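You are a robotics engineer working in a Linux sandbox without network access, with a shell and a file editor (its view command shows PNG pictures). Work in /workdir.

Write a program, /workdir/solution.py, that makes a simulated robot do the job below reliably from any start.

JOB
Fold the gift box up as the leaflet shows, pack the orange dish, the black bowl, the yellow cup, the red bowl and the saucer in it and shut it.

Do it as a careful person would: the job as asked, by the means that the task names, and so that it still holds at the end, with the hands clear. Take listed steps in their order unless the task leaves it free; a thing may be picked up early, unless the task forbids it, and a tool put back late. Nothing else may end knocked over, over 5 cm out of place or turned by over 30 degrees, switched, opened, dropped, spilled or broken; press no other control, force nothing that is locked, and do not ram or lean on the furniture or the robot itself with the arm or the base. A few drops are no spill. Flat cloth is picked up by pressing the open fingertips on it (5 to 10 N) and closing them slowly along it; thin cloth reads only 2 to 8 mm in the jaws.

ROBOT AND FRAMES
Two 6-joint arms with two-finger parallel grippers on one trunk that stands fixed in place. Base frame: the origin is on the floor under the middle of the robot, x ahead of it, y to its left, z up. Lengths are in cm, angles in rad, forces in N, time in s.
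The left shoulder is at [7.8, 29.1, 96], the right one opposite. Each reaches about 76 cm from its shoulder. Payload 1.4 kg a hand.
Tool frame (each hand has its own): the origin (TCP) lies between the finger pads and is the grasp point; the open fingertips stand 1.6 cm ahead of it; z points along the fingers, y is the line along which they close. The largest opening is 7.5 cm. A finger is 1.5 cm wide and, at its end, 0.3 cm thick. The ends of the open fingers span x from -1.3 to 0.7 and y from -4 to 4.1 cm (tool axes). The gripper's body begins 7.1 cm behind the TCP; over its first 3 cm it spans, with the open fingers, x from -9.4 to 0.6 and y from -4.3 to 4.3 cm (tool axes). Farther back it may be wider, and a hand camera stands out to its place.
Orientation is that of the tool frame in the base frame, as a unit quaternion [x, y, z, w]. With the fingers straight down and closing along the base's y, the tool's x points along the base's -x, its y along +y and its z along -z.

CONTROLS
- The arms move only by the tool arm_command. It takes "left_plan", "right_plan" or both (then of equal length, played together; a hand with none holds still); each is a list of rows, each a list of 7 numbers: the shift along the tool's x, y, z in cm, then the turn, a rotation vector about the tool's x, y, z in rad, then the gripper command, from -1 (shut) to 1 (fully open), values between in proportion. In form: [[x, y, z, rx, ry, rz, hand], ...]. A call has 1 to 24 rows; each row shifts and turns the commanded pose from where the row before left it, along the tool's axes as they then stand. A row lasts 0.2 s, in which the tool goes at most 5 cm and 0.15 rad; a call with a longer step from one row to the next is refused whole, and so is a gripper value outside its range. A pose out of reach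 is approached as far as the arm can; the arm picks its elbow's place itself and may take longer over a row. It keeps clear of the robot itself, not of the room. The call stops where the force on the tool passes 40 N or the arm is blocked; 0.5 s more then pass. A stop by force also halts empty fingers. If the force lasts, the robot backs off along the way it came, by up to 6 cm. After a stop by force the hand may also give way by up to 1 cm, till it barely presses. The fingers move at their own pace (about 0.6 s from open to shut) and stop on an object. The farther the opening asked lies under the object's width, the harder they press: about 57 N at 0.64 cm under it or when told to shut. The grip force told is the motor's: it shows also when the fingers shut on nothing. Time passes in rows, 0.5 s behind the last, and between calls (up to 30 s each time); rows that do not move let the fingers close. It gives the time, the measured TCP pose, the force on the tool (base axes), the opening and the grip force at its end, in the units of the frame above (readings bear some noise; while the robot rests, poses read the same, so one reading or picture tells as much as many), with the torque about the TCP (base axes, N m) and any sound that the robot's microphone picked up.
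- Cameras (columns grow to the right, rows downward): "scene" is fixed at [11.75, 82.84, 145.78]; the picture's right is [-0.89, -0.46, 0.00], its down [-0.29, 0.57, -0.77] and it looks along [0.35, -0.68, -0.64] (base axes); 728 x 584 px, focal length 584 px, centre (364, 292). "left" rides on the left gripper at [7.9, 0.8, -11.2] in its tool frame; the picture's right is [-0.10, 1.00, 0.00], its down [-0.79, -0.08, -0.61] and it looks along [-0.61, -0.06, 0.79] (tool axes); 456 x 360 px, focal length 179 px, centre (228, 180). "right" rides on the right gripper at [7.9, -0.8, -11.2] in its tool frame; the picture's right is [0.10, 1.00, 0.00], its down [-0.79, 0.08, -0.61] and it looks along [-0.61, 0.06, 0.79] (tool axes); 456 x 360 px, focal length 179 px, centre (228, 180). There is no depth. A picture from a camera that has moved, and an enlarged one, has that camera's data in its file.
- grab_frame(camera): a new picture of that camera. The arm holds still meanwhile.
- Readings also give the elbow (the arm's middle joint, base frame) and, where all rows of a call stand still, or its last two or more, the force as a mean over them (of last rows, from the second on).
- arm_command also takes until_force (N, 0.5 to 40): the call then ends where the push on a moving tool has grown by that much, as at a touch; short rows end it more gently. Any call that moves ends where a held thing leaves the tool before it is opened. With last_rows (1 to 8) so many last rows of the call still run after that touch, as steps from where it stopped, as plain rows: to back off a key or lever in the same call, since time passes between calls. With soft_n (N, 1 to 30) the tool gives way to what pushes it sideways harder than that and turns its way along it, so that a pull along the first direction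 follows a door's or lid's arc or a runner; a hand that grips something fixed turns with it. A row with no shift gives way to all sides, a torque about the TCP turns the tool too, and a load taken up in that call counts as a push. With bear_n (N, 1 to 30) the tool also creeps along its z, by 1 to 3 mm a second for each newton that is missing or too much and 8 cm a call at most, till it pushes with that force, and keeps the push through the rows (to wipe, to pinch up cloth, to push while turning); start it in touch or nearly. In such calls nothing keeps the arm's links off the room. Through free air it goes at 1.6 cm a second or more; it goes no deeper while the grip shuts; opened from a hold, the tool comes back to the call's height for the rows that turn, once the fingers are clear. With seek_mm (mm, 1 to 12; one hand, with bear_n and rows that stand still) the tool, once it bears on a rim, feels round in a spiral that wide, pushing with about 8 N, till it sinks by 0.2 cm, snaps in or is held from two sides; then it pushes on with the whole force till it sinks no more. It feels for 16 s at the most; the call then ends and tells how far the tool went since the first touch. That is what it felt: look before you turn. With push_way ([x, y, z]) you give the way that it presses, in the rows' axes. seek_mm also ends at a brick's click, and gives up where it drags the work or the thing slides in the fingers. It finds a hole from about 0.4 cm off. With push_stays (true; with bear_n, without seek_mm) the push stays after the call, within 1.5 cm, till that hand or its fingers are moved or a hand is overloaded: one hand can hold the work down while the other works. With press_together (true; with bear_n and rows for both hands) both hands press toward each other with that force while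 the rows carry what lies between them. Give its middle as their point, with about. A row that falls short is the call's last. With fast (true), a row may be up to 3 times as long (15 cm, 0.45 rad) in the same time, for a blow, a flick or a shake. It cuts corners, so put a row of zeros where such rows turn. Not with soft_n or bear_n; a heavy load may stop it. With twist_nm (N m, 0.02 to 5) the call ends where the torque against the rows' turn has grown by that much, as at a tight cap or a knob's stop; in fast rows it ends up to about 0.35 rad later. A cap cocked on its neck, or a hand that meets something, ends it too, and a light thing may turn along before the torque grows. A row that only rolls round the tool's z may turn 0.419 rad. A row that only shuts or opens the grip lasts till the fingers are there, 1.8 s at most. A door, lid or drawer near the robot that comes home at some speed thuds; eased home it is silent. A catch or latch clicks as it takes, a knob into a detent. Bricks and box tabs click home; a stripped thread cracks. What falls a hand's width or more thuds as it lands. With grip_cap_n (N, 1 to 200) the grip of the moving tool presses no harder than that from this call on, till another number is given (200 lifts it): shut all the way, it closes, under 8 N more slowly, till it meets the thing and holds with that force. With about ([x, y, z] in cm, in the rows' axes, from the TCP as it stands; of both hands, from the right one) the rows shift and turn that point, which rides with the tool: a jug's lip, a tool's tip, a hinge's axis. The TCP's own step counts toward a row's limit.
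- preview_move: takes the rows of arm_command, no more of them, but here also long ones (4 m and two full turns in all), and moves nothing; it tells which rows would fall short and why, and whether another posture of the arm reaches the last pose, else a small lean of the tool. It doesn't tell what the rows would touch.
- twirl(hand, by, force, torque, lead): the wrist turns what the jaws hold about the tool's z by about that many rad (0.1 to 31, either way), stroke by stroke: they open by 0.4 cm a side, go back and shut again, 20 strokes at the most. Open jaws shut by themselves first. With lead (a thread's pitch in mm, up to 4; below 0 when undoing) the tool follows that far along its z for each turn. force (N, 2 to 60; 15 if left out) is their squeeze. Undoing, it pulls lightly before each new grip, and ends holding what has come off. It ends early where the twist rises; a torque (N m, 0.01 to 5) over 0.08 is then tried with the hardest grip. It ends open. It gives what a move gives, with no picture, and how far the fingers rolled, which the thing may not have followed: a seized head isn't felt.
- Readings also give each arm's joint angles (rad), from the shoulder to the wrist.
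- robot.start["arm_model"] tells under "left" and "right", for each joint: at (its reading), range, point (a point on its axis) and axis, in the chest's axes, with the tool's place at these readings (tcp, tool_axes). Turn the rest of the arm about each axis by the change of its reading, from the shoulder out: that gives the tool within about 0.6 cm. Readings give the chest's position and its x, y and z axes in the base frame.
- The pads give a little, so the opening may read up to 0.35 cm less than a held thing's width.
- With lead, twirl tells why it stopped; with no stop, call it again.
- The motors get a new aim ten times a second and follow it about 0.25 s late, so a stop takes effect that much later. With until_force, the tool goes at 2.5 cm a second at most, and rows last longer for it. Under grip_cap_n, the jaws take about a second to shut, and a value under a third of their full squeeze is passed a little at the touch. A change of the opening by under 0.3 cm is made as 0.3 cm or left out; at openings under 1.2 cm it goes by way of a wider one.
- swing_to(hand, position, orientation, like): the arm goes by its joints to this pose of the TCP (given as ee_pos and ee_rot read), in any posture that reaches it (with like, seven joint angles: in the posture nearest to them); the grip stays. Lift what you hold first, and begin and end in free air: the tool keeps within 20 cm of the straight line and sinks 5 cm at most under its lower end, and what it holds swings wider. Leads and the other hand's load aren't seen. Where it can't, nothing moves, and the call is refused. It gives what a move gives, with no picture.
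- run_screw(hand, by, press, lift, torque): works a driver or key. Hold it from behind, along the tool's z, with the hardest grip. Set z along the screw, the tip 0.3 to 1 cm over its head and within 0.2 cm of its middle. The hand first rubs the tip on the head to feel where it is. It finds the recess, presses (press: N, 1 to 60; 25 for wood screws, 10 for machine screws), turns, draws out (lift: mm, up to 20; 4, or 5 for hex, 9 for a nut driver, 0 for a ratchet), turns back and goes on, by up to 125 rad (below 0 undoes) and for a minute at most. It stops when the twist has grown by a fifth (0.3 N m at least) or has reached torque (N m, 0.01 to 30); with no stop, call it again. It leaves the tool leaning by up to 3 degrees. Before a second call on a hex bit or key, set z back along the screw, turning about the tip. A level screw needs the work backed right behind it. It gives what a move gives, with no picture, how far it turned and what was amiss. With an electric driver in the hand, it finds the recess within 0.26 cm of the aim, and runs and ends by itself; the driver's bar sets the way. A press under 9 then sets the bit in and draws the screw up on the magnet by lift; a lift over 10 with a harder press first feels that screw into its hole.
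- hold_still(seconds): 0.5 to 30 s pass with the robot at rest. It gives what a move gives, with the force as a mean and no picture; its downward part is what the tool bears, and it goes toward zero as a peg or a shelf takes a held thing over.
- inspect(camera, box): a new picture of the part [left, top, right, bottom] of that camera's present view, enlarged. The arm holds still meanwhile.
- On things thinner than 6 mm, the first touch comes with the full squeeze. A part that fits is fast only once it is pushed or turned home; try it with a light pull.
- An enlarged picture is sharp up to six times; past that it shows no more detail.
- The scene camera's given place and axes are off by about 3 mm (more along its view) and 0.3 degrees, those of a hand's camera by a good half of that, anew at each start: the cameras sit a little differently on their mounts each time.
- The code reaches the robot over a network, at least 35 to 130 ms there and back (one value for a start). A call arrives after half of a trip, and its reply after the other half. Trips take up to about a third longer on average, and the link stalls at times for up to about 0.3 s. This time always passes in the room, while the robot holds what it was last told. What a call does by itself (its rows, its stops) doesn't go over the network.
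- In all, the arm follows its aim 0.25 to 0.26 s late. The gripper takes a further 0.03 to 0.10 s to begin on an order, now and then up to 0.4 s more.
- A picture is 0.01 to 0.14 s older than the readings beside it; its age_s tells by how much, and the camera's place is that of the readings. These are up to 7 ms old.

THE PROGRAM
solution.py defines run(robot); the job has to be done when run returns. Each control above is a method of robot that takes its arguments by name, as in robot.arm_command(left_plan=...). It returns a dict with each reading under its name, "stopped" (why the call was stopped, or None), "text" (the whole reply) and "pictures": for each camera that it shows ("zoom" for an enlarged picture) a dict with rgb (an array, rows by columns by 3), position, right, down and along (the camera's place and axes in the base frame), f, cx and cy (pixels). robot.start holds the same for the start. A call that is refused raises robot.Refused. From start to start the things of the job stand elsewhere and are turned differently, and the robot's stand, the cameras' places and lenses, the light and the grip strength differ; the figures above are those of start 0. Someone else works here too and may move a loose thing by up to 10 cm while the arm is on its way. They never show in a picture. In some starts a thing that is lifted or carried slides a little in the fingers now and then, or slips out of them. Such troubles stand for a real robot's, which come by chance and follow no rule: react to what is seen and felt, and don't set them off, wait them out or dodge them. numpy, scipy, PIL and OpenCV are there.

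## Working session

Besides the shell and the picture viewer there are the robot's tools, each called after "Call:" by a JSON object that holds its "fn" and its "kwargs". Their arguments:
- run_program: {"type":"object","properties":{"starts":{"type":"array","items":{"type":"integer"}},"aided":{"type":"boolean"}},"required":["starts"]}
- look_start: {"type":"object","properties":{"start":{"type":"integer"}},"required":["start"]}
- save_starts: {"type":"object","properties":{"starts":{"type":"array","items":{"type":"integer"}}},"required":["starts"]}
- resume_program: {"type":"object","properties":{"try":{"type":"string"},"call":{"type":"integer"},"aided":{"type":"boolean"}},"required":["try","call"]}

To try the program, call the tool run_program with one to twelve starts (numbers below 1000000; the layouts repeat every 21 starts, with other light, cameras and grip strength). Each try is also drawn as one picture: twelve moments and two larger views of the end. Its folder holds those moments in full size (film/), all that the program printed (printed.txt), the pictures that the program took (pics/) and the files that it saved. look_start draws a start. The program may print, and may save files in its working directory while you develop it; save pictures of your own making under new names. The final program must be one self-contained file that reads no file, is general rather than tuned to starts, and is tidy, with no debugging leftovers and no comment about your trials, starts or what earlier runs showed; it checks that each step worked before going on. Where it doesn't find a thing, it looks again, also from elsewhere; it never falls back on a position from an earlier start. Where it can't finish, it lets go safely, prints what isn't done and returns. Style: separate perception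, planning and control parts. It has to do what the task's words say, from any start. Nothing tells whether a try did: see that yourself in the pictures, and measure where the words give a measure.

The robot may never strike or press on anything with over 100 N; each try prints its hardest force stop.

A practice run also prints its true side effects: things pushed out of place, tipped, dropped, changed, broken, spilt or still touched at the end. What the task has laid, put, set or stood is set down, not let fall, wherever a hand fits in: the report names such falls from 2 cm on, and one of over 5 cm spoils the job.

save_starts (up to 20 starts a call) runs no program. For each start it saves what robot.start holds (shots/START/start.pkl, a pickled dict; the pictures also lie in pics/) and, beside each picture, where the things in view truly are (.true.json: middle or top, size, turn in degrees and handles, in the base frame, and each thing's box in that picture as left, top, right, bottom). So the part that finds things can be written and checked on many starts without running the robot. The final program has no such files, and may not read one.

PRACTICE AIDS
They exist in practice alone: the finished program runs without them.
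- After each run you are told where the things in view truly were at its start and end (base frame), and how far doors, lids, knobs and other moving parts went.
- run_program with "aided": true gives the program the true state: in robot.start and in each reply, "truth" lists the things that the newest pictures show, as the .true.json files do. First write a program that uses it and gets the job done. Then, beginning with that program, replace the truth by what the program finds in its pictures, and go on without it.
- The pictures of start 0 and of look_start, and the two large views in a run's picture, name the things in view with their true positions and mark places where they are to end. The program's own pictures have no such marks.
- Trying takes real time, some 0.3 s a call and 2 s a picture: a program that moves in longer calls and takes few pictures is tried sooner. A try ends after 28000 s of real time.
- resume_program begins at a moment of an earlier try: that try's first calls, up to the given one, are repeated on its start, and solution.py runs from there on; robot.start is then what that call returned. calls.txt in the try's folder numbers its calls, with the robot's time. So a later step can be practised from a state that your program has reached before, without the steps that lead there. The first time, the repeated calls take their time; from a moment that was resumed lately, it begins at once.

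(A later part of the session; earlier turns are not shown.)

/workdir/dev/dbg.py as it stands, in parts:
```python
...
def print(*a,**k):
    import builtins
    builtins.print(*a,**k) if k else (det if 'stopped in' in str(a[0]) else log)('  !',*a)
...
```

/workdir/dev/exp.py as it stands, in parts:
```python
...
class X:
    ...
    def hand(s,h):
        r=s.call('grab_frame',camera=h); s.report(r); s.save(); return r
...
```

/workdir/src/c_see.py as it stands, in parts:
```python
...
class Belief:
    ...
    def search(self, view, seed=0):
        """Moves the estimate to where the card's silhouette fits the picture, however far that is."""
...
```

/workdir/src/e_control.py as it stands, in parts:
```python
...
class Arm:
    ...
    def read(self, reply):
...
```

View /workdir/tmp/a.jpg

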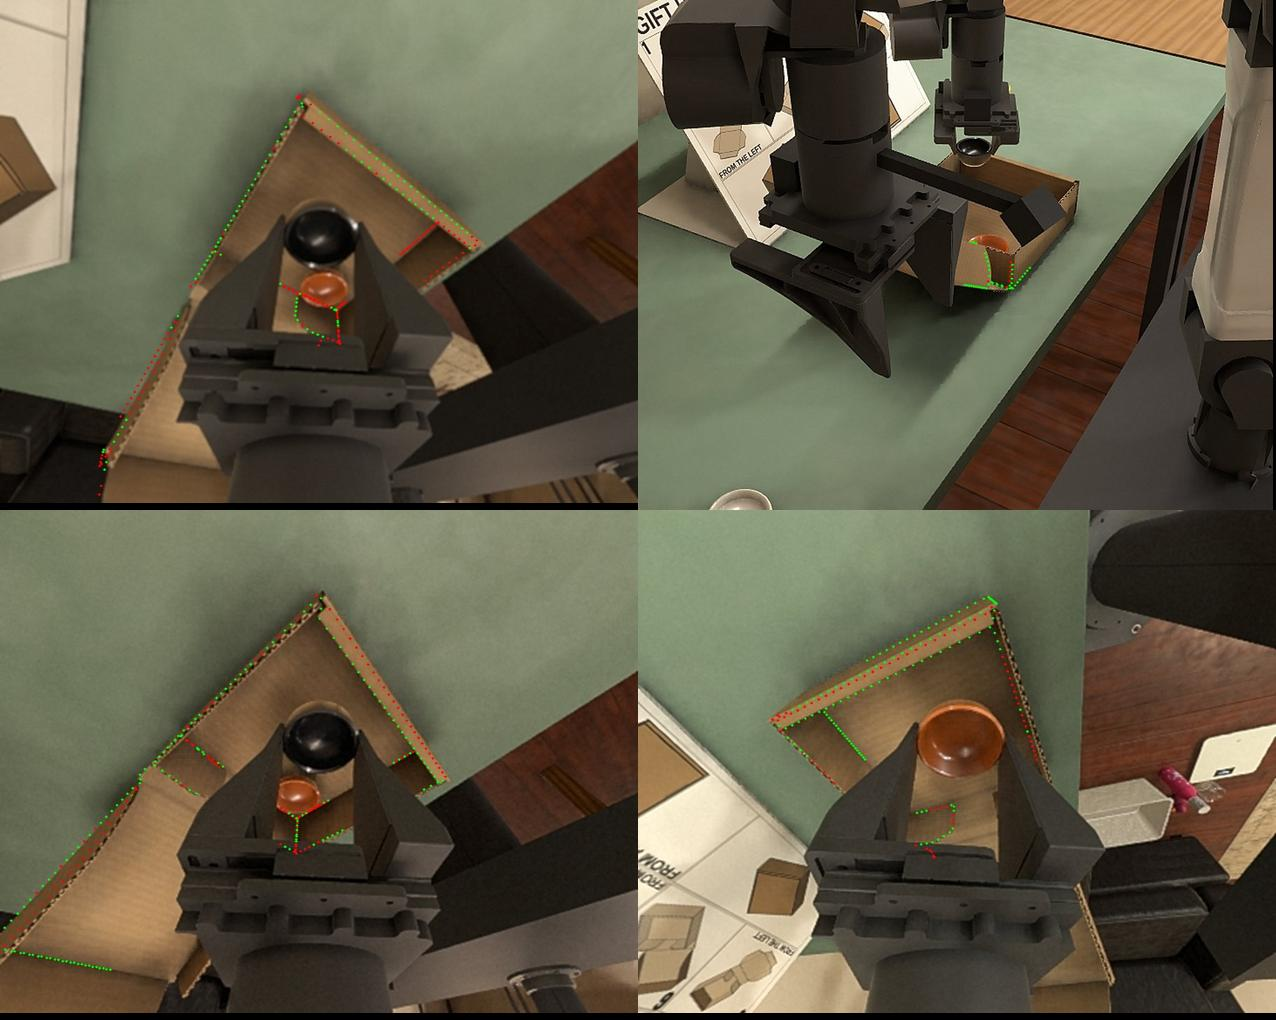

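```bash
cd /workdir && python3 - <<'E'
import re,glob
for d in sorted(glob.glob('runs/078_*')):
    for t in open(d+'/detail.txt').read().split('## ')[1:]:
        h=t.split('\n')[0].split()
        if h[1]!='Swing': continue
        L=[l for l in t.split('\n') if re.match(r'\s+\d+ '+h[3][0]+' at',l)]
        res=re.findall(r'\n\d+ Swing .*?\b'+h[2]+r' (-?\d+)(?:±\d+)?/(-?\d+)',t)
        if not res or not L: continue
        b,tr=map(int,res[0])
        if tr<84 or d.endswith('t4') or d.endswith('t1'):
            m=re.search(r'at (\[.*?\]) goal (\[.*?\]) drot (\[.*?\]) F (\[.*?\]) o (\S+) (\S+)',L[0]); print(d[-3:],h[2],h[3],b,tr,*m.groups())
E
grep -n "JOINT_LOW\b.*=\|JOINT_HIGH.*=" src/b_models.py; sed -n '/^class Panel/,/^class Box/p' src/b_models.py
```

```text
rt1 nfe r(0.7,1.0,1.6) 88 85 [-5.3 -4.9  3.6] [-5.9 -4.8  3.5] [ 0. -1. -1.] [ 2.  0. -0.] 0.2 51.5
rt1 ffe r(-0.7,1.0,-1.2) 92 84 [ 5.3 -4.   3.5] [ 5.9 -4.8  3.5] [1. 1. 1.] [-2. -1.  2.] 0.2 51.1
rt1 nbe l(-0.7,-1.0,-1.6) 85 85 [-5.6  4.9  3.5] [-5.9  4.8  3.5] [ 0. -1.  1.] [ 2. -0.  2.] 0.23 52.1
rt1 fbe l(0.7,-1.0,1.4) 86 85 [5.5 4.7 3.4] [5.9 4.8 3.5] [ 0.  0. -1.] [-2.  0.  1.] 0.2 51.0
t10 nfe r(0.7,1.0,1.6) 81 83 [-3.9 -4.7  3.7] [-5.9 -4.8  3.5] [ 1. -4. -0.] [-0.  1.  6.] 0.19 56.4
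t10 ffe r(-0.7,1.0,-1.2) 87 78 [ 4.  -4.3  3.3] [ 5.9 -4.8  3.5] [0. 4. 0.] [ 0. -1. -4.] 0.2 53.5
t10 fbe l(0.7,-1.0,1.2) 84 81 [4.1 4.9 3.7] [5.9 4.8 3.5] [-0.  3. -2.] [-0.  0.  4.] 0.2 55.6
t11 nfe r(0.7,1.0,1.6) 82 81 [-3.4 -4.6  3.9] [-5.9 -4.8  3.5] [ 0. -5.  0.] [ 0. -1. -1.] 0.2 53.7
t13 ffe r(-0.7,1.0,-1.2) 87 79 [ 4.1 -4.5  3.8] [ 5.9 -4.8  3.5] [0. 4. 1.] [ 0. -1. -4.] 0.18 58.1
t18 ffe r(-0.7,1.0,-1.2) 86 80 [ 4.  -4.5  3.5] [ 5.9 -4.8  3.5] [0. 4. 1.] [ 0. -1.  0.] 0.19 56.8
rt4 nfe r(0.7,1.0,1.6) 85 85 [-5.3 -4.7  3.4] [-5.9 -4.8  3.5] [-0. -1. -1.] [ 2. -0. -3.] 0.2 54.2
rt4 ffe r(-0.7,1.0,-1.2) 88 85 [ 5.5 -4.5  3.8] [ 5.9 -4.8  3.5] [1. 0. 1.] [-2. -0.  3.] 0.2 53.8
rt4 nbe l(-0.7,-1.0,-1.6) 87 85 [-5.6  4.8  3.7] [-5.9  4.8  3.5] [-0.  0.  0.] [ 3.  0. -3.] 0.2 54.2
rt4 fbe l(0.7,-1.0,1.2) 86 84 [5.4 4.6 3.3] [5.9 4.8 3.5] [-0.  1. -1.] [-2.  0.  1.] 0.2 54.1
rt5 fbe l(0.7,-1.0,1.4) 88 79 [3.4 3.9 3.2] [5.9 4.8 3.5] [-1.  6. -2.] [ 1.  1. -6.] 0.21 50.3
rt7 nbe l(-0.7,-1.0,-1.9) 82 81 [-4.4  4.8  4.1] [-5.9  4.8  3.5] [-0. -3.  1.] [ 1. -0. -0.] 0.21 59.8
6:JOINT_LOW = vec(-2.583, -1.536, 0.39, -1.536, 0.035, -2.059)
7:JOINT_HIGH = vec(3.019, 2.059, 3.054, 1.536, 3.107, 2.059)
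79:    return np.nan_to_num(np.minimum(q - JOINT_LOW, JOINT_HIGH - q).min(-1), nan=-1.0)
class Panel:
    def __init__(self, name, parent, hinge, outward, outline):
        self.name, self.parent = name, parent
        self.hinge = vec(*hinge, 0)
        self.outward = vec(*outward, 0)
        self.axis = np.cross(self.outward, UP)
        self.outline = np.array(outline, float)
        self.length = float(((self.outline - hinge) @ outward).max())
        self.strength = CREASE_STRENGTH * np.ptp((self.outline - hinge) @ self.axis[:2])


def mirrored(half):
    return half + [(-x, y) for x, y in half[::-1]]


def blank_panels():
    """The panels of the blank as it lies flat, parents first."""
    panels = [
        Panel("floor", None, (0, 0), (0, 1), mirrored([(8.15, -8.67), (8.15, 8.66)])),
        Panel("front wall", "floor", (0, -8.67), (0, -1), mirrored([(8.33, -8.67), (8.33, -13.77)])),
        Panel("wall top", "front wall", (0, -13.77), (0, -1), mirrored([(7.9, -13.77), (7.9, -14.45)])),
        Panel("inner wall", "wall top", (0, -14.45), (0, -1),
              mirrored([(7.9, -14.45), (7.6, -19.33), (6.25, -19.33), (6.1, -19.65), (2.9, -19.65),
                        (2.75, -19.33)])),
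        Panel("back wall", "floor", (0, 8.66), (0, 1), mirrored([(8.17, 8.66), (8.17, 13.74)])),
        Panel("lid", "back wall", (0, 13.74), (0, 1), mirrored([(7.7, 13.74), (7.7, 30.05)])),
        Panel("flap", "lid", (0, 30.05), (0, 1), mirrored([(7.25, 30.05), (6.05, 34.3)])),
    ]
    for side, s in (("near", -1), ("far", 1)):
        for name, parent, hinge, outward, outline in (
                ("side", "floor", (8.15, 0), (1, 0),
                 [(8.15, -8.32), (13.27, -8.32), (13.27, 8.32), (8.15, 8.32)]),
                ("front ear", side + " side", (10.8, -8.32), (0, -1),
                 [(8.48, -8.32), (13.07, -8.32), (13.07, -12.35), (12.1, -14.3), (8.48, -14.3)]),
                ("back ear", side + " side", (10.8, 8.32), (0, 1),
                 [(8.48, 8.32), (13.07, 8.32), (13.07, 12.2), (12.1, 14.1), (8.48, 14.1)]),
                ("wing", "lid", (7.7, 22), (1, 0),
                 [(7.7, 29.38), (12.0, 27.75), (12.0, 19.1), (11.1, 17.3), (10.3, 16.05),
                  (9.44, 15.1), (8.6, 14.6), (7.7, 14.44)])):
            panels.append(Panel(f"{side} {name}", parent, (s * hinge[0], hinge[1]),
                                (s * outward[0], outward[1]), [(s * x, y) for x, y in outline]))
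    return {p.name: p for p in panels}


PANELS = blank_panels()
NAMES = list(PANELS)
SLOTS = [[(s * x, y) for x, y in ((2.67, -7.8), (6.34, -7.8), (6.34, -8.25), (2.67, -8.25))]
         for s in (-1, 1)]


def creases_of(name):
    return ["wall top", "inner wall"] if name == "inner wall" else [name]


def kept_angle(peak):
    """The angle that a panel springs back to from its farthest fold."""
    return CREASE_KEEPS * max(0.0, peak - CREASE_YIELD)


def crease_moment(name, angle, rest):
    """What it takes to hold a panel at an angle, when it lay at rest at another."""
    return PANELS[name].strength * min(1.0, (angle - rest) / (rest / CREASE_KEEPS + CREASE_YIELD - rest))


class Box:
```

```bash
cd /workdir && cat > tmp/tk.py <<'E'
import re,glob,sys
for d in sorted(glob.glob(f'runs/{sys.argv[1]}_*')):
    for t in open(d+'/detail.txt').read().split('## ')[1:]:
        h=t.split('\n')[0].split()
        if h[1] not in('Tuck','Pinch'): continue
        L=[l for l in t.split('\n') if re.match(r'\s+\d+ '+h[3][0]+' at',l)]
        res=re.findall(r'\n\d+ '+h[1]+r' .*?fw \S*?/(\d+) wt \S*?/(\d+) iw \S*?/(\d+)',t)
        if not res or len(L)<4: continue
        o=[]
        for l in L[-7:-1] if h[1]=='Tuck' else L[:-1]:
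            m=re.search(r'at \[(.*?)\] goal \[(.*?)\] drot \[(.*?)\] F \[(.*?)\] o (\S+) (\S+)',l); f=lambda s:[float(x) for x in s.split()]
            a,g,dr,F=map(f,m.groups()[:4]); o.append(f"{a[1]:.1f},{a[2]:.1f} r{dr[0]:.0f} F{F[1]:.0f},{F[2]:.0f} o{float(m[5]):.2f}/{float(m[6]):.0f}")
        print(d.split('start')[1],h[0],h[1][0],h[3][1:],'/'.join(res[0]),'|',' | '.join(o[-5:]))
E
python3 tmp/tk.py 078
```

```text
1 396 T (0.0,1.0,0.0) 90/77/102 | -6.1,0.7 r1 F-1,-2 o2.50/6 | -7.6,0.9 r0 F-1,3 o0.89/24 | -7.6,0.9 r0 F-1,3 o0.89/24 | -7.8,0.9 r0 F-0,2 o2.28/0 | -7.5,0.9 r0 F-1,3 o0.85/51
10 261 T (0.0,1.0,0.0) 90/81/98 | -6.2,0.7 r1 F-1,-1 o2.48/8 | -7.7,0.9 r-0 F-0,3 o0.87/34 | -7.7,0.9 r0 F-0,3 o0.87/34 | -7.7,0.9 r0 F-0,3 o2.28/0 | -7.7,0.9 r0 F-0,3 o0.85/56
11 339 T (1.5,1.0,0.0) 59/63/17 | -7.6,5.5 r1 F1,-19 o0.00/42 | -6.8,5.4 r0 F3,-21 o2.42/0 | -6.8,5.4 r0 F3,-24 o2.44/0 | -8.0,5.4 r0 F3,-19 o0.76/1 | -8.2,5.4 r-0 F3,-19 o0.00/41
11 365 T (-1.5,1.0,0.2) 90/70/108 | -6.2,1.4 r0 F0,-7 o2.42/4 | -7.9,1.5 r1 F0,-2 o0.89/18 | -7.7,1.5 r0 F0,-3 o0.89/18 | -7.3,1.2 r1 F-0,-2 o2.30/0 | -7.8,1.1 r0 F0,-1 o0.84/54
11 391 P (0.0,1.0,0.2) 52/53/62 | -7.4,0.4 r-1 F1,-2 o2.50/0 | -7.0,0.6 r-1 F0,-2 o2.50/0 | -7.6,1.0 r-0 F-0,-2 o0.92/6 | -7.6,1.0 r-0 F-0,-2 o0.84/54
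11 419 T (0.0,1.0,0.0) 90/76/103 | -7.1,0.3 r-1 F1,-5 o2.44/0 | -7.9,0.8 r0 F0,-2 o0.88/21 | -7.9,0.8 r0 F0,-2 o0.88/21 | -7.9,0.9 r-0 F0,-3 o2.28/0 | -7.8,0.9 r0 F0,-3 o0.84/54
13 316 T (-1.5,1.0,0.0) 90/70/108 | -6.5,0.6 r-0 F-0,-3 o2.26/0 | -7.8,1.1 r0 F0,-1 o0.88/25 | -7.7,1.1 r0 F-0,0 o0.88/25 | -7.8,1.1 r0 F-0,0 o2.28/0 | -7.7,1.1 r0 F0,-1 o0.84/58
13 347 P (0.0,1.0,0.0) 90/73/106 | -7.0,0.4 r-2 F0,-3 o2.24/0 | -7.6,1.1 r0 F-0,-0 o0.88/23 | -7.6,1.1 r0 F-0,-1 o0.88/22 | -7.6,1.1 r0 F-0,-2 o2.30/2 | -7.6,1.1 r0 F-0,-1 o0.84/58
18 393 T (0.0,1.0,0.0) 64/68/18 | -6.9,5.6 r3 F0,-17 o0.00/42 | -7.0,5.6 r0 F3,-19 o2.43/0 | -7.0,5.6 r0 F4,-23 o2.43/0 | -7.0,5.6 r3 F2,-20 o0.80/5 | -7.0,5.6 r3 F2,-19 o0.00/44
18 411 T (-1.5,1.0,0.0) 90/70/108 | -7.6,3.5 r1 F-0,-10 o1.44/57 | -6.4,0.7 r1 F-0,-1 o2.43/1 | -6.4,0.7 r0 F-0,-0 o2.43/1 | -7.8,0.8 r0 F-0,0 o0.90/11 | -7.8,0.8 r0 F-0,1 o0.83/57
18 436 P (0.0,1.0,0.0) 90/70/108 | -7.1,0.4 r-1 F0,-0 o2.50/0 | -7.0,0.4 r-1 F0,-0 o2.50/0 | -7.7,1.2 r1 F-0,-1 o0.93/7 | -7.6,1.2 r1 F-0,1 o0.83/57
18 456 P (-1.5,1.0,0.0) 90/70/109 | -7.0,0.3 r-1 F0,0 o2.50/0 | -6.8,0.3 r-1 F0,-1 o2.50/0 | -7.6,1.0 r0 F-1,3 o0.93/7 | -7.6,1.0 r0 F-0,1 o0.83/57
18 492 T (0.0,1.0,0.2) 49/54/62 | -5.2,0.9 r4 F-1,9 o0.00/40 | -3.6,0.6 r5 F-4,2 o2.43/0 | -3.5,0.5 r5 F-4,2 o2.43/0 | -5.1,0.4 r4 F-4,6 o0.83/0 | -5.0,0.3 r5 F-4,6 o0.00/42
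18 511 T (1.5,1.0,0.3) 48/52/62 | -8.0,5.3 r-0 F-1,-18 o0.83/52 | -7.1,5.2 r-1 F0,-22 o2.27/0 | -7.0,5.0 r-1 F-0,-28 o2.27/0 | -8.1,5.3 r-1 F-1,-23 o0.93/12 | -8.0,5.3 r-1 F-1,-23 o0.61/45
18 541 T (1.5,1.0,0.0) 48/52/61 | -8.0,5.3 r0 F1,-18 o0.93/45 | -7.1,5.2 r-0 F2,-19 o2.24/0 | -7.1,5.2 r-0 F2,-24 o2.24/1 | -8.2,5.2 r-0 F1,-19 o0.93/12 | -8.2,5.3 r0 F1,-17 o0.70/48
18 561 T (-1.5,1.0,0.2) 48/50/61 | -8.0,5.3 r-0 F0,-19 o0.86/50 | -6.8,5.2 r-1 F1,-19 o2.50/1 | -6.8,5.2 r-1 F2,-25 o2.50/1 | -8.0,5.3 r-1 F1,-20 o0.99/16 | -7.9,5.3 r-1 F1,-18 o0.74/43
18 594 T (1.5,1.0,0.2) 48/52/61 | -7.9,5.3 r0 F1,-19 o0.90/46 | -6.9,5.2 r-1 F2,-20 o2.53/0 | -6.9,5.2 r-1 F2,-25 o2.53/0 | -8.0,5.3 r-0 F1,-22 o0.99/11 | -8.0,5.3 r-0 F1,-22 o0.70/43
18 613 T (-1.5,1.0,0.3) 90/76/103 | -6.6,0.8 r-1 F0,-3 o2.24/0 | -7.9,2.0 r-0 F0,-3 o0.86/34 | -7.9,2.0 r-0 F0,-2 o0.86/33 | -7.8,2.0 r-0 F0,-2 o2.27/0 | -7.9,2.0 r-0 F0,-2 o0.86/57
2 373 T (0.0,1.0,0.0) 62/62/19 | -7.8,5.3 r1 F1,-16 o0.00/37 | -7.1,5.1 r-0 F3,-15 o2.47/0 | -7.2,5.1 r-1 F4,-20 o2.47/1 | -8.4,5.2 r0 F4,-17 o0.87/3 | -8.6,5.2 r0 F4,-17 o0.00/39
2 421 T (1.5,1.0,0.0) 90/76/103 | -7.8,3.5 r0 F0,-14 o1.29/50 | -6.5,0.5 r-1 F1,-7 o2.28/9 | -6.6,0.5 r-0 F0,-5 o2.24/7 | -7.8,1.1 r-0 F0,-3 o1.03/14 | -7.7,1.1 r-0 F0,-2 o0.84/50
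2 506 P (0.0,1.0,0.0) 90/94/86 | -6.1,0.1 r0 F-0,4 o2.51/0 | -6.4,0.2 r0 F0,3 o2.51/0 | -7.6,1.0 r0 F-0,5 o0.80/0 | -7.6,1.0 r0 F-0,4 o0.00/38
2 543 T (-1.5,1.0,0.3) 89/88/91 | -6.7,0.3 r-0 F0,-3 o2.43/0 | -8.1,1.2 r-1 F1,-1 o0.87/28 | -8.0,1.2 r-1 F0,-0 o0.87/28 | -8.0,1.2 r-0 F0,-0 o2.28/0 | -8.0,1.3 r-1 F0,-0 o0.87/49
2 564 P (-1.5,1.0,0.0) 89/88/92 | -6.8,-0.0 r-1 F0,5 o2.47/0 | -6.7,0.0 r-1 F0,3 o2.47/0 | -7.8,1.2 r0 F-0,3 o0.91/10 | -7.7,1.3 r0 F-0,4 o0.87/50
3 348 T (0.0,1.0,0.0) 90/79/100 | -7.2,2.4 r2 F-1,-5 o1.75/55 | -6.1,0.6 r1 F-1,-1 o2.51/8 | -6.3,0.6 r0 F-1,-2 o2.51/7 | -7.7,1.1 r-0 F-0,-0 o0.91/11 | -7.6,1.1 r-0 F-0,-0 o0.84/55
3 370 P (0.0,1.0,0.0) 90/80/99 | -6.9,0.4 r-1 F0,-2 o2.51/0 | -6.7,0.4 r-1 F-0,-3 o2.51/0 | -7.6,0.8 r0 F-0,-0 o0.91/8 | -7.7,0.8 r0 F-0,0 o0.84/55
4 287 T (0.0,1.0,0.0) 90/80/99 | -6.3,1.2 r-0 F-0,-4 o2.44/2 | -7.7,1.0 r-0 F0,-0 o0.87/32 | -7.6,1.0 r-0 F0,-0 o0.87/32 | -7.7,0.9 r-0 F0,-1 o2.26/0 | -7.6,0.8 r-0 F-0,-1 o0.84/54
5 283 T (0.0,1.0,0.0) 90/81/98 | -7.7,1.8 r-0 F-2,4 o0.86/50 | -6.4,0.1 r-0 F-2,9 o2.48/0 | -6.5,0.2 r-0 F-2,8 o2.48/0 | -7.6,1.0 r-0 F-2,9 o0.92/9 | -7.6,1.0 r-0 F-2,9 o0.86/50
7 362 T (0.0,1.0,0.0) 42/64/18 | -7.2,5.3 r2 F-0,-11 o0.00/41 | -6.8,5.3 r1 F2,-10 o2.39/0 | -6.8,5.3 r1 F3,-20 o2.39/0 | -7.3,5.3 r2 F1,-10 o0.92/2 | -7.3,5.3 r2 F1,-13 o0.00/44
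7 379 T (-1.5,1.0,0.0) 90/70/109 | -7.3,3.1 r2 F-1,-5 o1.59/60 | -6.2,1.5 r0 F-1,1 o2.39/2 | -6.3,1.3 r0 F-0,-1 o2.42/2 | -7.3,1.8 r-1 F-0,-1 o0.90/13 | -7.2,1.7 r-1 F-0,0 o0.85/60
7 405 P (0.0,1.0,0.0) 90/70/109 | -6.7,0.2 r-1 F0,-3 o2.48/0 | -6.7,0.2 r-1 F0,-3 o2.48/0 | -7.7,0.8 r-0 F-0,0 o0.92/8 | -7.9,0.8 r0 F-0,-0 o0.83/60
7 428 T (1.5,1.0,0.3) 90/77/102 | -7.9,1.5 r0 F0,-4 o0.85/53 | -6.6,0.2 r0 F0,-3 o2.44/0 | -6.7,0.3 r0 F0,-4 o2.46/0 | -8.1,1.4 r-0 F0,-3 o0.87/35 | -8.0,1.3 r-0 F-0,-3 o0.87/35
9 348 T (0.0,1.0,0.0) 90/78/101 | -7.5,2.8 r1 F-0,-7 o1.77/44 | -6.6,1.3 r-1 F0,-4 o2.44/3 | -6.6,1.3 r-1 F0,-5 o2.47/4 | -7.9,1.1 r-0 F0,0 o0.91/10 | -7.9,1.1 r-0 F0,0 o0.83/59
```

```bash
cd /workdir && awk '/^## 421/,/^## 480/' runs/078_start2/detail.txt | grep "look\|NOFIT\|##" | cut -c1-150; awk '/^## 370/,/^## 418/' runs/078_start3/detail.txt | grep "look\|NOFIT\|##" | cut -c1-150;  awk '/^## 456/,/^## 492/' runs/078_start18/detail.txt | grep "look\|NOFIT\|##" | cut -c1-150; awk '/^## 271/,/^## 320/' runs/078_start18/detail.txt | cut -c1-150 | head -40
```

```text
## 421 Tuck iw r(1.5,1.0,0.0) ((0, 17), array([0., 0., 0.]), np.float64(3.141592653589793))
 424 look hand sh0.94/179/3 44,-11,14(e0.5) fw 51 wt 28±12 iw 24 fs 77/81
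 429 look hand sh0.88/163/12 44,-11,14(e0.6) fw 48/45 wt 45±8/44 iw 9/12 fs 77
 440 look hand sh0.89/132/9 44,-11,14(e0.6) wt 83/76 iw 106/103 nfe 85/90
## 440 Seat iw r(0.0,1.0,0.0) None
 443 look hand sh0.83/74/2 44,-11,14(e0.6) wt 25±11/76 iw 124/103 ns 83/88 nfe 85/90
## 444 Tuck iw r(0.0,1.0,0.2) ((0, 17), array([0., 0., 0.]), np.float64(3.141592653589793))
 446 look hand sh0.87/149/2 44,-11,14(e0.5) wt 27±10/76 iw 122/103
 450 look hand sh0.74/110/2 44,-11,14(e0.5) wt 23±8/77 iw 126/102 nfe 84/90
 459 look hand sh0.77/115/1 45,-11,14(e0.6) wt 13±9/92 iw 129/88 nfe 85±15/90
 460 look scene sh0.83/100/1 45,-11,14(e0.5) wt 14±9/92 iw 129/88 nfe 85±15/90
 463 look hand sh0.82/194/2 45,-11,14(e0.5) wt 14±9/92 iw 129/88 ns 83/89 nfe 85±15/90
 465 look hand sh0.82/170/2 45,-11,14(e0.5) wt 15±8/92 iw 129/88 ns 83/89 nfe 81/90 ffe 83/90
## 465 Drag box r(3.1) ((0, 18), array([0., 0., 0.]), np.float64(3.141592653589793))
 467 look hand sh0.85/157/2 45,-11,14(e0.5) wt 16±8/92 iw 128 nfe 81/90
 473 look hand sh0.84/118/1 45,-11,14(e0.5) wt 16±8/92 iw 128/88 ns 83/89 nfe 81
 480 look hand sh0.87/160/2 46,-15,18(e0.5) wt 25±13/92 iw 127/88 ns 83/89 nfe 81
## 480 Tuck iw r(-1.5,1.0,0.2) ((0, 17), array([0., 0., 0.]), np.float64(3.141592653589793))
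## 370 Pinch iw r(0.0,1.0,0.0) None
 372 look hand sh0.86/151/7 44,0,-1(e0.2) wt 83/79 iw 107/100 nfe 84/90 fs 82/89
 379 look hand sh0.82/140/8 44,0,-1(e0.3) iw 106/99 nfe 84/90 fs 82/89
## 379 Drag box r(4.2) ((0, 18), array([0., 0., 0.]), np.float64(3.141592653589793))
 381 look hand sh0.87/160/5 44,0,-1(e0.4) wt 25±14/80 iw 109±3/99 nfe 84/90 fs 82 ffe 83±35/90
 386 look hand sh0.80/129/10 44,0,-1(e0.4) wt 47±8/80 iw 39/99 nfe 84/90 fs 82
 393 look hand sh0.77/141/12 48,-8,12(e0.6) fw 94/90 wt 31±9/80 iw 46/99 nfe 84/90 fs 82
## 393 Tuck iw r(1.5,1.0,0.0) ((0, 17), array([0., 0., 0.]), np.float64(3.141592653589793))
 396 look hand sh0.85/156/2 48,-8,12(e0.6) wt 30±13 fs 82/89
 402 look hand sh0.72/155/5 48,-8,12(e0.5) wt 30±10/80 nfe 84/90 fs 82
## 404 Drag box r(3.1) ((0, 18), array([0., 0., 0.]), np.float64(3.141592653589793))
 406 look hand sh0.84/154/5 48,-8,12(e0.6) wt 30±9/80 fs 83
 410 NOFIT hand sh0.70/104/2 48,-8,12(e0.6) wt 30±9/80 fs 83/89
 411 look scene sh0.78/85/6 48,-8,13(e0.5) wt 30±9/80 fs 83/89
 418 look hand sh0.74/129/2 49,-8,15(e0.4) wt 30±9/80 fs 83/89
## 418 Tuck iw r(0.0,1.0,0.2) ((0, 17), array([0., 0., 0.]), np.float64(3.141592653589793))
## 456 Pinch iw r(-1.5,1.0,0.0) None
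 459 look hand sh0.81/144/8 41,2,-1(e0.2) wt 83/70 iw 106/108 ns 82/88 nfe 82/90 ffe 99/90
 467 look hand sh0.85/127/4 41,2,-1(e0.1) wt 81/70 iw 104/109 ns 82/88 nfe 82/90 ffe 98/90
## 467 Drag box r(4.2) ((0, 18), array([0., 0., 0.]), np.float64(3.141592653589793))
 469 look hand sh0.92/159/5 41,2,-1(e0.1) fw 95±3/90 wt 27±14/70 iw 124±4/109 nfe 82/90 ffe 98/90
 474 look hand sh0.72/106/10 41,2,-1(e0.0) wt 41±6/70 iw 104/109 nfe 82/90 ffe 98
 482 look hand sh0.78/100/29 49,-12,25(e0.3) fw 93/90 wt 27±9/70 iw 46±3/108 ffe 98/90
## 482 Tuck iw r(0.0,1.0,0.3) ((0, 17), array([0., 0., 0.]), np.float64(3.141592653589793))
 486 look hand sh0.90/163/6 49,-12,25(e0.3) wt 37±12 iw 119±9 ffe 98
 490 look hand sh0.74/116/2 49,-12,25(e0.2) wt 39±7/70 iw 113/107 ffe 98/90
## 492 Tuck iw r(0.0,1.0,0.2) ((0, 17), array([0., 0., 0.]), np.float64(3.141592653589793))
## 271 Break iw r(-1.5,1.0,0.3) ((-4, 17), array([0., 0., 0.]), np.float64(3.141592653589793))
 273 look hand sh0.92/203/2 40,2,-8(e0.2) fw 44/44 wt 7±5/3 iw 25±4/26 ns 82 fs 82 ffe 79/80
   275 l at [-3.9 17.1 -0. ] goal [-4.  17.   0.3] drot [ 0. -0.  0.] F [ -0.  -0. -13.] o 0.0 44.1  3.1 0.03 W14
 277 look hand sh0.86/159/1 40,2,-8(e0.2) fw 43/44 wt 8±4/3 iw 25/26 ns 82 fs 82 ffe 79
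   282 r at [  1.  -11.8   3.1] goal [  1.5 -11.6   3.3] drot [-0.  1.  0.] F [-0. -1.  2.] o 2.43 0.0  0.7 0.02 W4
   283 r at [  1.4 -10.2   4.5] goal [  1.5 -11.6   3.3] drot [4. 0. 1.] F [ 2. -1. -4.] o 0.26 57.3  1.8 0.06 W7
   284 r at [ 1.5 -9.7  4.7] goal [  1.5 -12.4   2.7] drot [6. 0. 0.] F [  3.  -7. -14.] o 0.29 56.8  8.2 0.30 W16
   284 l at [-3.9 17.1 -0. ] goal [-4.  17.   0.3] drot [ 0. -1.  0.] F [  0.   2. -11.] o 0.0 44.1  2.4 0.06 W8
   285 r at [ 1.4 -9.   4.7] goal [  1.5 -14.1   0.8] drot [11.  0.  1.] F [  6.  -9. -20.] o 0.29 57.0  9.4 0.31 W26
   285 l at [-3.9 17.  -0. ] goal [-4.  17.   0.3] drot [ 0. -1.  0.] F [  0.   2. -11.] o 0.0 43.9  2.0 0.04 W9
   286 r at [ 1.4 -8.4  4.5] goal [  1.5 -15.   -1. ] drot [12. -2.  2.] F [  8. -14. -23.] o 0.42 57.0  10.2 0.27 W32
   286 l at [-3.9 17.  -0. ] goal [-4.  17.   0.3] drot [ 0. -1. -0.] F [  0.   2. -11.] o 0.0 43.9  2.0 0.05 W8
   287 STOP row 1 (right hand): the arm was blocked; the comman
      r dev [-2.1 -5.3 -5.1] 7.6 0.22 W2 1 13
      l dev [ 0.7  1.1 -1.8] 2.2 0.05 W1 1 13
  ! break the inner wall: stopped in row 1 (right hand): the arm was blocked; the commanded pose is now the measured one
271 Break iw r(-1.5,1.0,0.3) 32s 40,2,-8(e0.4) fw 43/94 wt 8±4/26 iw 25/0 nfe 86/120 ffe 79/114  
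 290 look hand sh0.84/119/13 40,7,-7(e0.1) fw 50/54 wt 9±10/12 iw 22±2/16 ns 82 fs 82 ffe 78/80
 291 look scene sh0.81/95/16 40,7,-7(e0.3) fw 54/54 wt 11±9/12 iw 15/16 ns 82 nfe 73/85 fs 76 ffe 79/80
 294 look hand sh0.91/169/3 40,7,-7(e0.3) fw 54/54 wt 11±8/12 iw 16/16 ns 82/76 nfe 73/85 fs 76/77 ffe 79/80
 296 look hand sh0.86/173/1 40,7,-7(e0.3) fw 54/54 wt 10±8/12 iw 17/16 ns 82/76 nfe 73/85 fs 76/77 ffe 79/80
 298 look hand sh0.89/278/5 40,7,-7(e0.3) fw 54/54 wt 13±7/12 iw 14/16 ns 82/76 nfe 73/85 fs 76/77 ffe 79/80
## 298 Break iw r(1.5,1.0,0.3) ((4, 17), array([0., 0., 0.]), np.float64(3.141592653589793))
 300 look hand sh0.94/135/4 40,7,-7(e0.3) fw 54 wt 13±7 iw 14/16 ns 79 nfe 73/85 fs 76 ffe 79
   303 l at [ 3.9 17.2  0. ] goal [ 4.  17.   0.3] drot [1. 0. 0.] F [  0.  -0. -13.] o 0.0 41.0  3.9 0.03 W15
 305 look hand sh0.81/152/5 40,7,-7(e0.2) fw 53/54 wt 15±7/12 iw 13/15 ns 79 nfe 73/85 fs 76 ffe 79
   310 r at [ -1.7 -11.3   3.5] goal [ -1.5 -11.    3.8] drot [-0.  0.  0.] F [-0. -0.  2.] o 2.37 0.1  1.3 0.05 W5
   311 r at [-1.5 -9.8  4.5] goal [ -1.5 -11.    3.8] drot [3. 0. 0.] F [ 1. -1. -2.] o 0.26 57.2  0.5 0.02 W4
   312 r at [-1.4 -9.8  4.6] goal [ -1.5 -12.2   2.7] drot [6. 0. 1.] F [  2.  -6. -12.] o 0.26 56.8  7.7 0.28 W15
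   312 l at [ 3.9 17.2 -0. ] goal [ 4.  17.   0.3] drot [ 1.  0. -0.] F [  0.   2. -13.] o 0.0 40.8  2.6 0.04 W10
   313 r at [-1.5 -9.   4.6] goal [ -1.5 -14.1   0.8] drot [12.  0.  1.] F [  5.  -8. -16.] o 0.26 56.7  8.6 0.31 W26
   313 l at [ 4.  17.2 -0. ] goal [ 4.  17.   0.3] drot [ 1.  0. -0.] F [  0.   1. -13.] o 0.0 40.6  2.4 0.02 W10
   314 r at [-1.5 -8.   4.1] goal [ -1.5 -15.   -1. ] drot [14. -3.  2.] F [  6. -13. -20.] o 0.38 56.7  9.3 0.28 W32
   314 l at [ 4.  17.2 -0. ] goal [ 4.  17.   0.3] drot [ 1.  0. -0.] F [  0.   1. -13.] o 0.0 40.9  2.4 0.02 W10
   315 r at [-1.6 -5.8  5. ] goal [ -1.5 -15.9  -2.8] drot [20. -3.  2.] F [  9. -14. -27.] o 0.26 57.3  13.2 0.37 W10
   315 l at [ 3.7 17.   0.2] goal [ 4.  17.   0.3] drot [0. 1. 0.] F [  0.   1. -14.] o 0.0 40.2  2.6 0.02 W1
   316 r at [-1.4 -5.6  5.1] goal [ -1.5 -16.7  -4.6] drot [21. -4.  3.] F [ 12. -15. -34.] o 0.26 57.3  15.1 0.38 W18
   316 l at [ 3.9 17.   0.1] goal [ 4.  17.   0.3] drot [0. 0. 0.] F [  0.   2. -13.] o 0.0 40.8  2.8 0.02 W3
   318 r at [-4.3 -6.9 17.1] goal [ -3.9 -11.6   9.4] drot [18. -5.  2.] F [ 1. -7.  5.] o 2.62 0.2  6.4 0.27 W3
   318 l at [ 3.8 16.5  0.1] goal [ 4.  17.   0.3] drot [-0.  1. -0.] F [  0.   0. -13.] o 0.0 40.4  2.4 0.01 W1
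```

```bash
cd /workdir && cat > tmp/bk.py <<'E'
import re,glob,sys
for d in sorted(glob.glob(f'runs/{sys.argv[1]}_*')):
    for t in open(d+'/detail.txt').read().split('## ')[1:]:
        h=t.split('\n')[0].split()
        if h[1] not in('Break',): continue
        L=[l for l in t.split('\n') if re.match(r'\s+\d+ '+h[3][0]+' at',l)]
        res=re.findall(r'\n\d+ '+h[1]+r' .*?fw \S*?/(\d+) wt \S*?/(\d+) iw \S*?/(\d+)',t)
        pre=re.findall(r'look hand.*?(fw \S+ wt \S+ iw \S+)',t.split(' at ')[0]+t.split(' at ')[1] if ' at ' in t else '')
        if not res or len(L)<4: continue
        o=[]
        for l in L[:-1]:
            m=re.search(r'at \[(.*?)\] goal \[(.*?)\] drot \[(.*?)\] F \[(.*?)\] o (\S+) (\S+)',l); f=lambda s:[float(x) for x in s.split()]
            a,g,dr,F=map(f,m.groups()[:4]); o.append(f"{a[1]:.1f},{a[2]:.1f} r{dr[0]:.0f} F{F[1]:.0f},{F[2]:.0f} o{float(m[5]):.2f}")
        print(d.split('start')[1],h[3][1:],pre[-1:] and re.sub(r'±\d+','',pre[-1]),'→','/'.join(res[0]),'|',' | '.join(o[:5]+o[-1:]))
E
python3 tmp/bk.py 078
```

```text
1 (1.5,1.0,0.2) fw 47/46 wt 7/1 iw 22/25 → 36/54/10 | -11.4,3.2 r0 F-1,2 o2.37 | -10.7,4.0 r2 F-1,-2 o0.27 | -12.7,2.2 r-1 F-5,-6 o0.34 | -12.7,2.1 r1 F-4,1 o0.27 | -12.7,2.2 r2 F-2,0 o0.23 | -12.6,2.5 r1 F-4,-4 o0.23
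10 (1.5,1.0,0.2) fw 42/43 wt 7/1 iw 23/26 → 34/57/8 | -11.7,3.1 r0 F0,-1 o2.45 | -11.0,4.0 r2 F-0,-3 o0.26 | -12.4,2.5 r0 F-5,-7 o0.34 | -12.8,1.9 r1 F-5,-2 o0.32 | -12.7,2.1 r1 F-3,-2 o0.26 | -12.7,2.2 r1 F-3,-2 o0.24
11 (-1.5,1.0,0.3) fw 46/45 wt 4/1 iw 21/23 → 24/56/14 | -11.4,3.3 r-0 F-0,1 o2.40 | -10.5,4.4 r2 F-0,-3 o0.25 | -10.5,4.3 r5 F-5,-16 o0.30 | -13.4,0.4 r1 F-5,-4 o0.23 | -13.1,1.7 r1 F-5,-5 o0.23 | -13.0,2.1 r1 F-3,-2 o0.23
13 (-1.5,1.0,0.2) fw 45/46 wt 8/1 iw 25/28 → 30/58/11 | -11.7,3.4 r-0 F1,-3 o2.44 | -10.7,4.3 r2 F0,-5 o0.28 | -11.4,3.9 r3 F-4,-16 o0.36 | -13.4,0.9 r1 F-5,-4 o0.22 | -13.1,2.2 r1 F-5,-6 o0.22 | -13.1,2.3 r1 F-4,-5 o0.22
18 (-1.5,1.0,0.3) fw 43/44 wt 8/3 iw 25/26 → 94/26/0 | -11.8,3.1 r-0 F-1,2 o2.43 | -10.2,4.5 r4 F-1,-4 o0.26 | -9.7,4.7 r6 F-7,-14 o0.29 | -9.0,4.7 r11 F-9,-20 o0.29 | -9.0,4.7 r11 F-9,-20 o0.29
18 (1.5,1.0,0.3) fw 53/54 wt 15/12 iw 13/15 → 62/9/11 | -11.3,3.5 r-0 F-0,2 o2.37 | -9.8,4.5 r3 F-1,-2 o0.26 | -9.8,4.6 r6 F-6,-12 o0.26 | -9.0,4.6 r12 F-8,-16 o0.26 | -8.0,4.1 r14 F-13,-20 o0.38 | -5.6,5.1 r21 F-15,-34 o0.26
18 (1.5,1.0,0.2) fw 63/58 wt 9/9 iw 10/11 → 28/58/11 | -10.4,4.0 r-0 F0,-1 o2.40 | -9.7,4.5 r2 F-0,-3 o0.26 | -10.5,4.3 r5 F-5,-18 o0.29 | -13.7,0.4 r2 F-5,-2 o0.22 | -13.5,1.6 r2 F-3,-2 o0.22 | -13.4,2.1 r0 F-1,-0 o0.22
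2 (1.5,1.0,0.2) fw 43/43 wt 9/4 iw 25/24 → 30/54/12 | -11.8,3.0 r-0 F-1,2 o2.43 | -11.0,3.9 r2 F-1,-3 o0.30 | -11.7,3.6 r2 F-6,-10 o0.42 | -13.7,1.0 r0 F-4,-1 o0.23 | -13.2,2.3 r1 F-3,-3 o0.23 | -13.2,2.3 r1 F-2,-1 o0.23
3 (1.5,1.0,0.2) fw 46/47 wt 6/1 iw 22/22 → 25/58/13 | -11.6,3.3 r-0 F0,0 o2.43 | -10.5,4.4 r3 F0,-7 o0.27 | -10.7,4.3 r5 F-6,-14 o0.34 | -13.5,0.5 r1 F-5,-4 o0.23 | -13.2,2.0 r1 F-4,-5 o0.23 | -13.1,2.0 r0 F-3,-4 o0.23
4 (1.5,1.0,0.2) fw 45/46 wt 8/1 iw 23/25 → 32/55/10 | -11.5,3.5 r0 F0,-1 o2.35 | -11.1,4.0 r1 F0,-5 o0.29 | -12.4,3.0 r1 F-4,-12 o0.38 | -13.3,1.7 r0 F-4,-4 o0.23 | -12.7,2.8 r1 F-4,-5 o0.23 | -12.9,2.4 r1 F-4,-5 o0.23
5 (1.5,1.0,0.2) fw 39/39 wt 25/6 iw 5/26 → 34/59/9 | -11.6,3.2 r0 F-1,1 o2.37 | -11.5,3.5 r1 F-0,-1 o0.29 | -12.5,2.6 r-0 F-5,-3 o0.34 | -12.7,2.1 r1 F-4,2 o0.34 | -12.6,2.1 r1 F-3,-2 o0.25 | -12.7,2.1 r1 F-3,-2 o0.23
7 (1.5,1.0,0.2) fw 44/46 wt 6/1 iw 24/26 → 33/55/9 | -11.7,3.4 r0 F0,-0 o2.39 | -11.3,4.0 r2 F-0,-3 o0.30 | -11.8,3.5 r2 F-5,-12 o0.35 | -13.3,1.2 r1 F-4,-2 o0.23 | -12.8,2.7 r2 F-3,-2 o0.23 | -12.8,2.5 r2 F-3,-3 o0.23
9 (1.5,1.0,0.2) fw 40/44 wt 18/1 iw 10/22 → 29/56/12 | -11.7,3.2 r0 F0,-1 o2.39 | -10.8,4.1 r3 F-1,-3 o0.26 | -10.2,4.4 r6 F-6,-16 o0.29 | -13.8,0.6 r0 F-5,-8 o0.23 | -13.5,2.1 r1 F-4,-6 o0.23 | -13.4,2.4 r-0 F-3,-5 o0.23
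```

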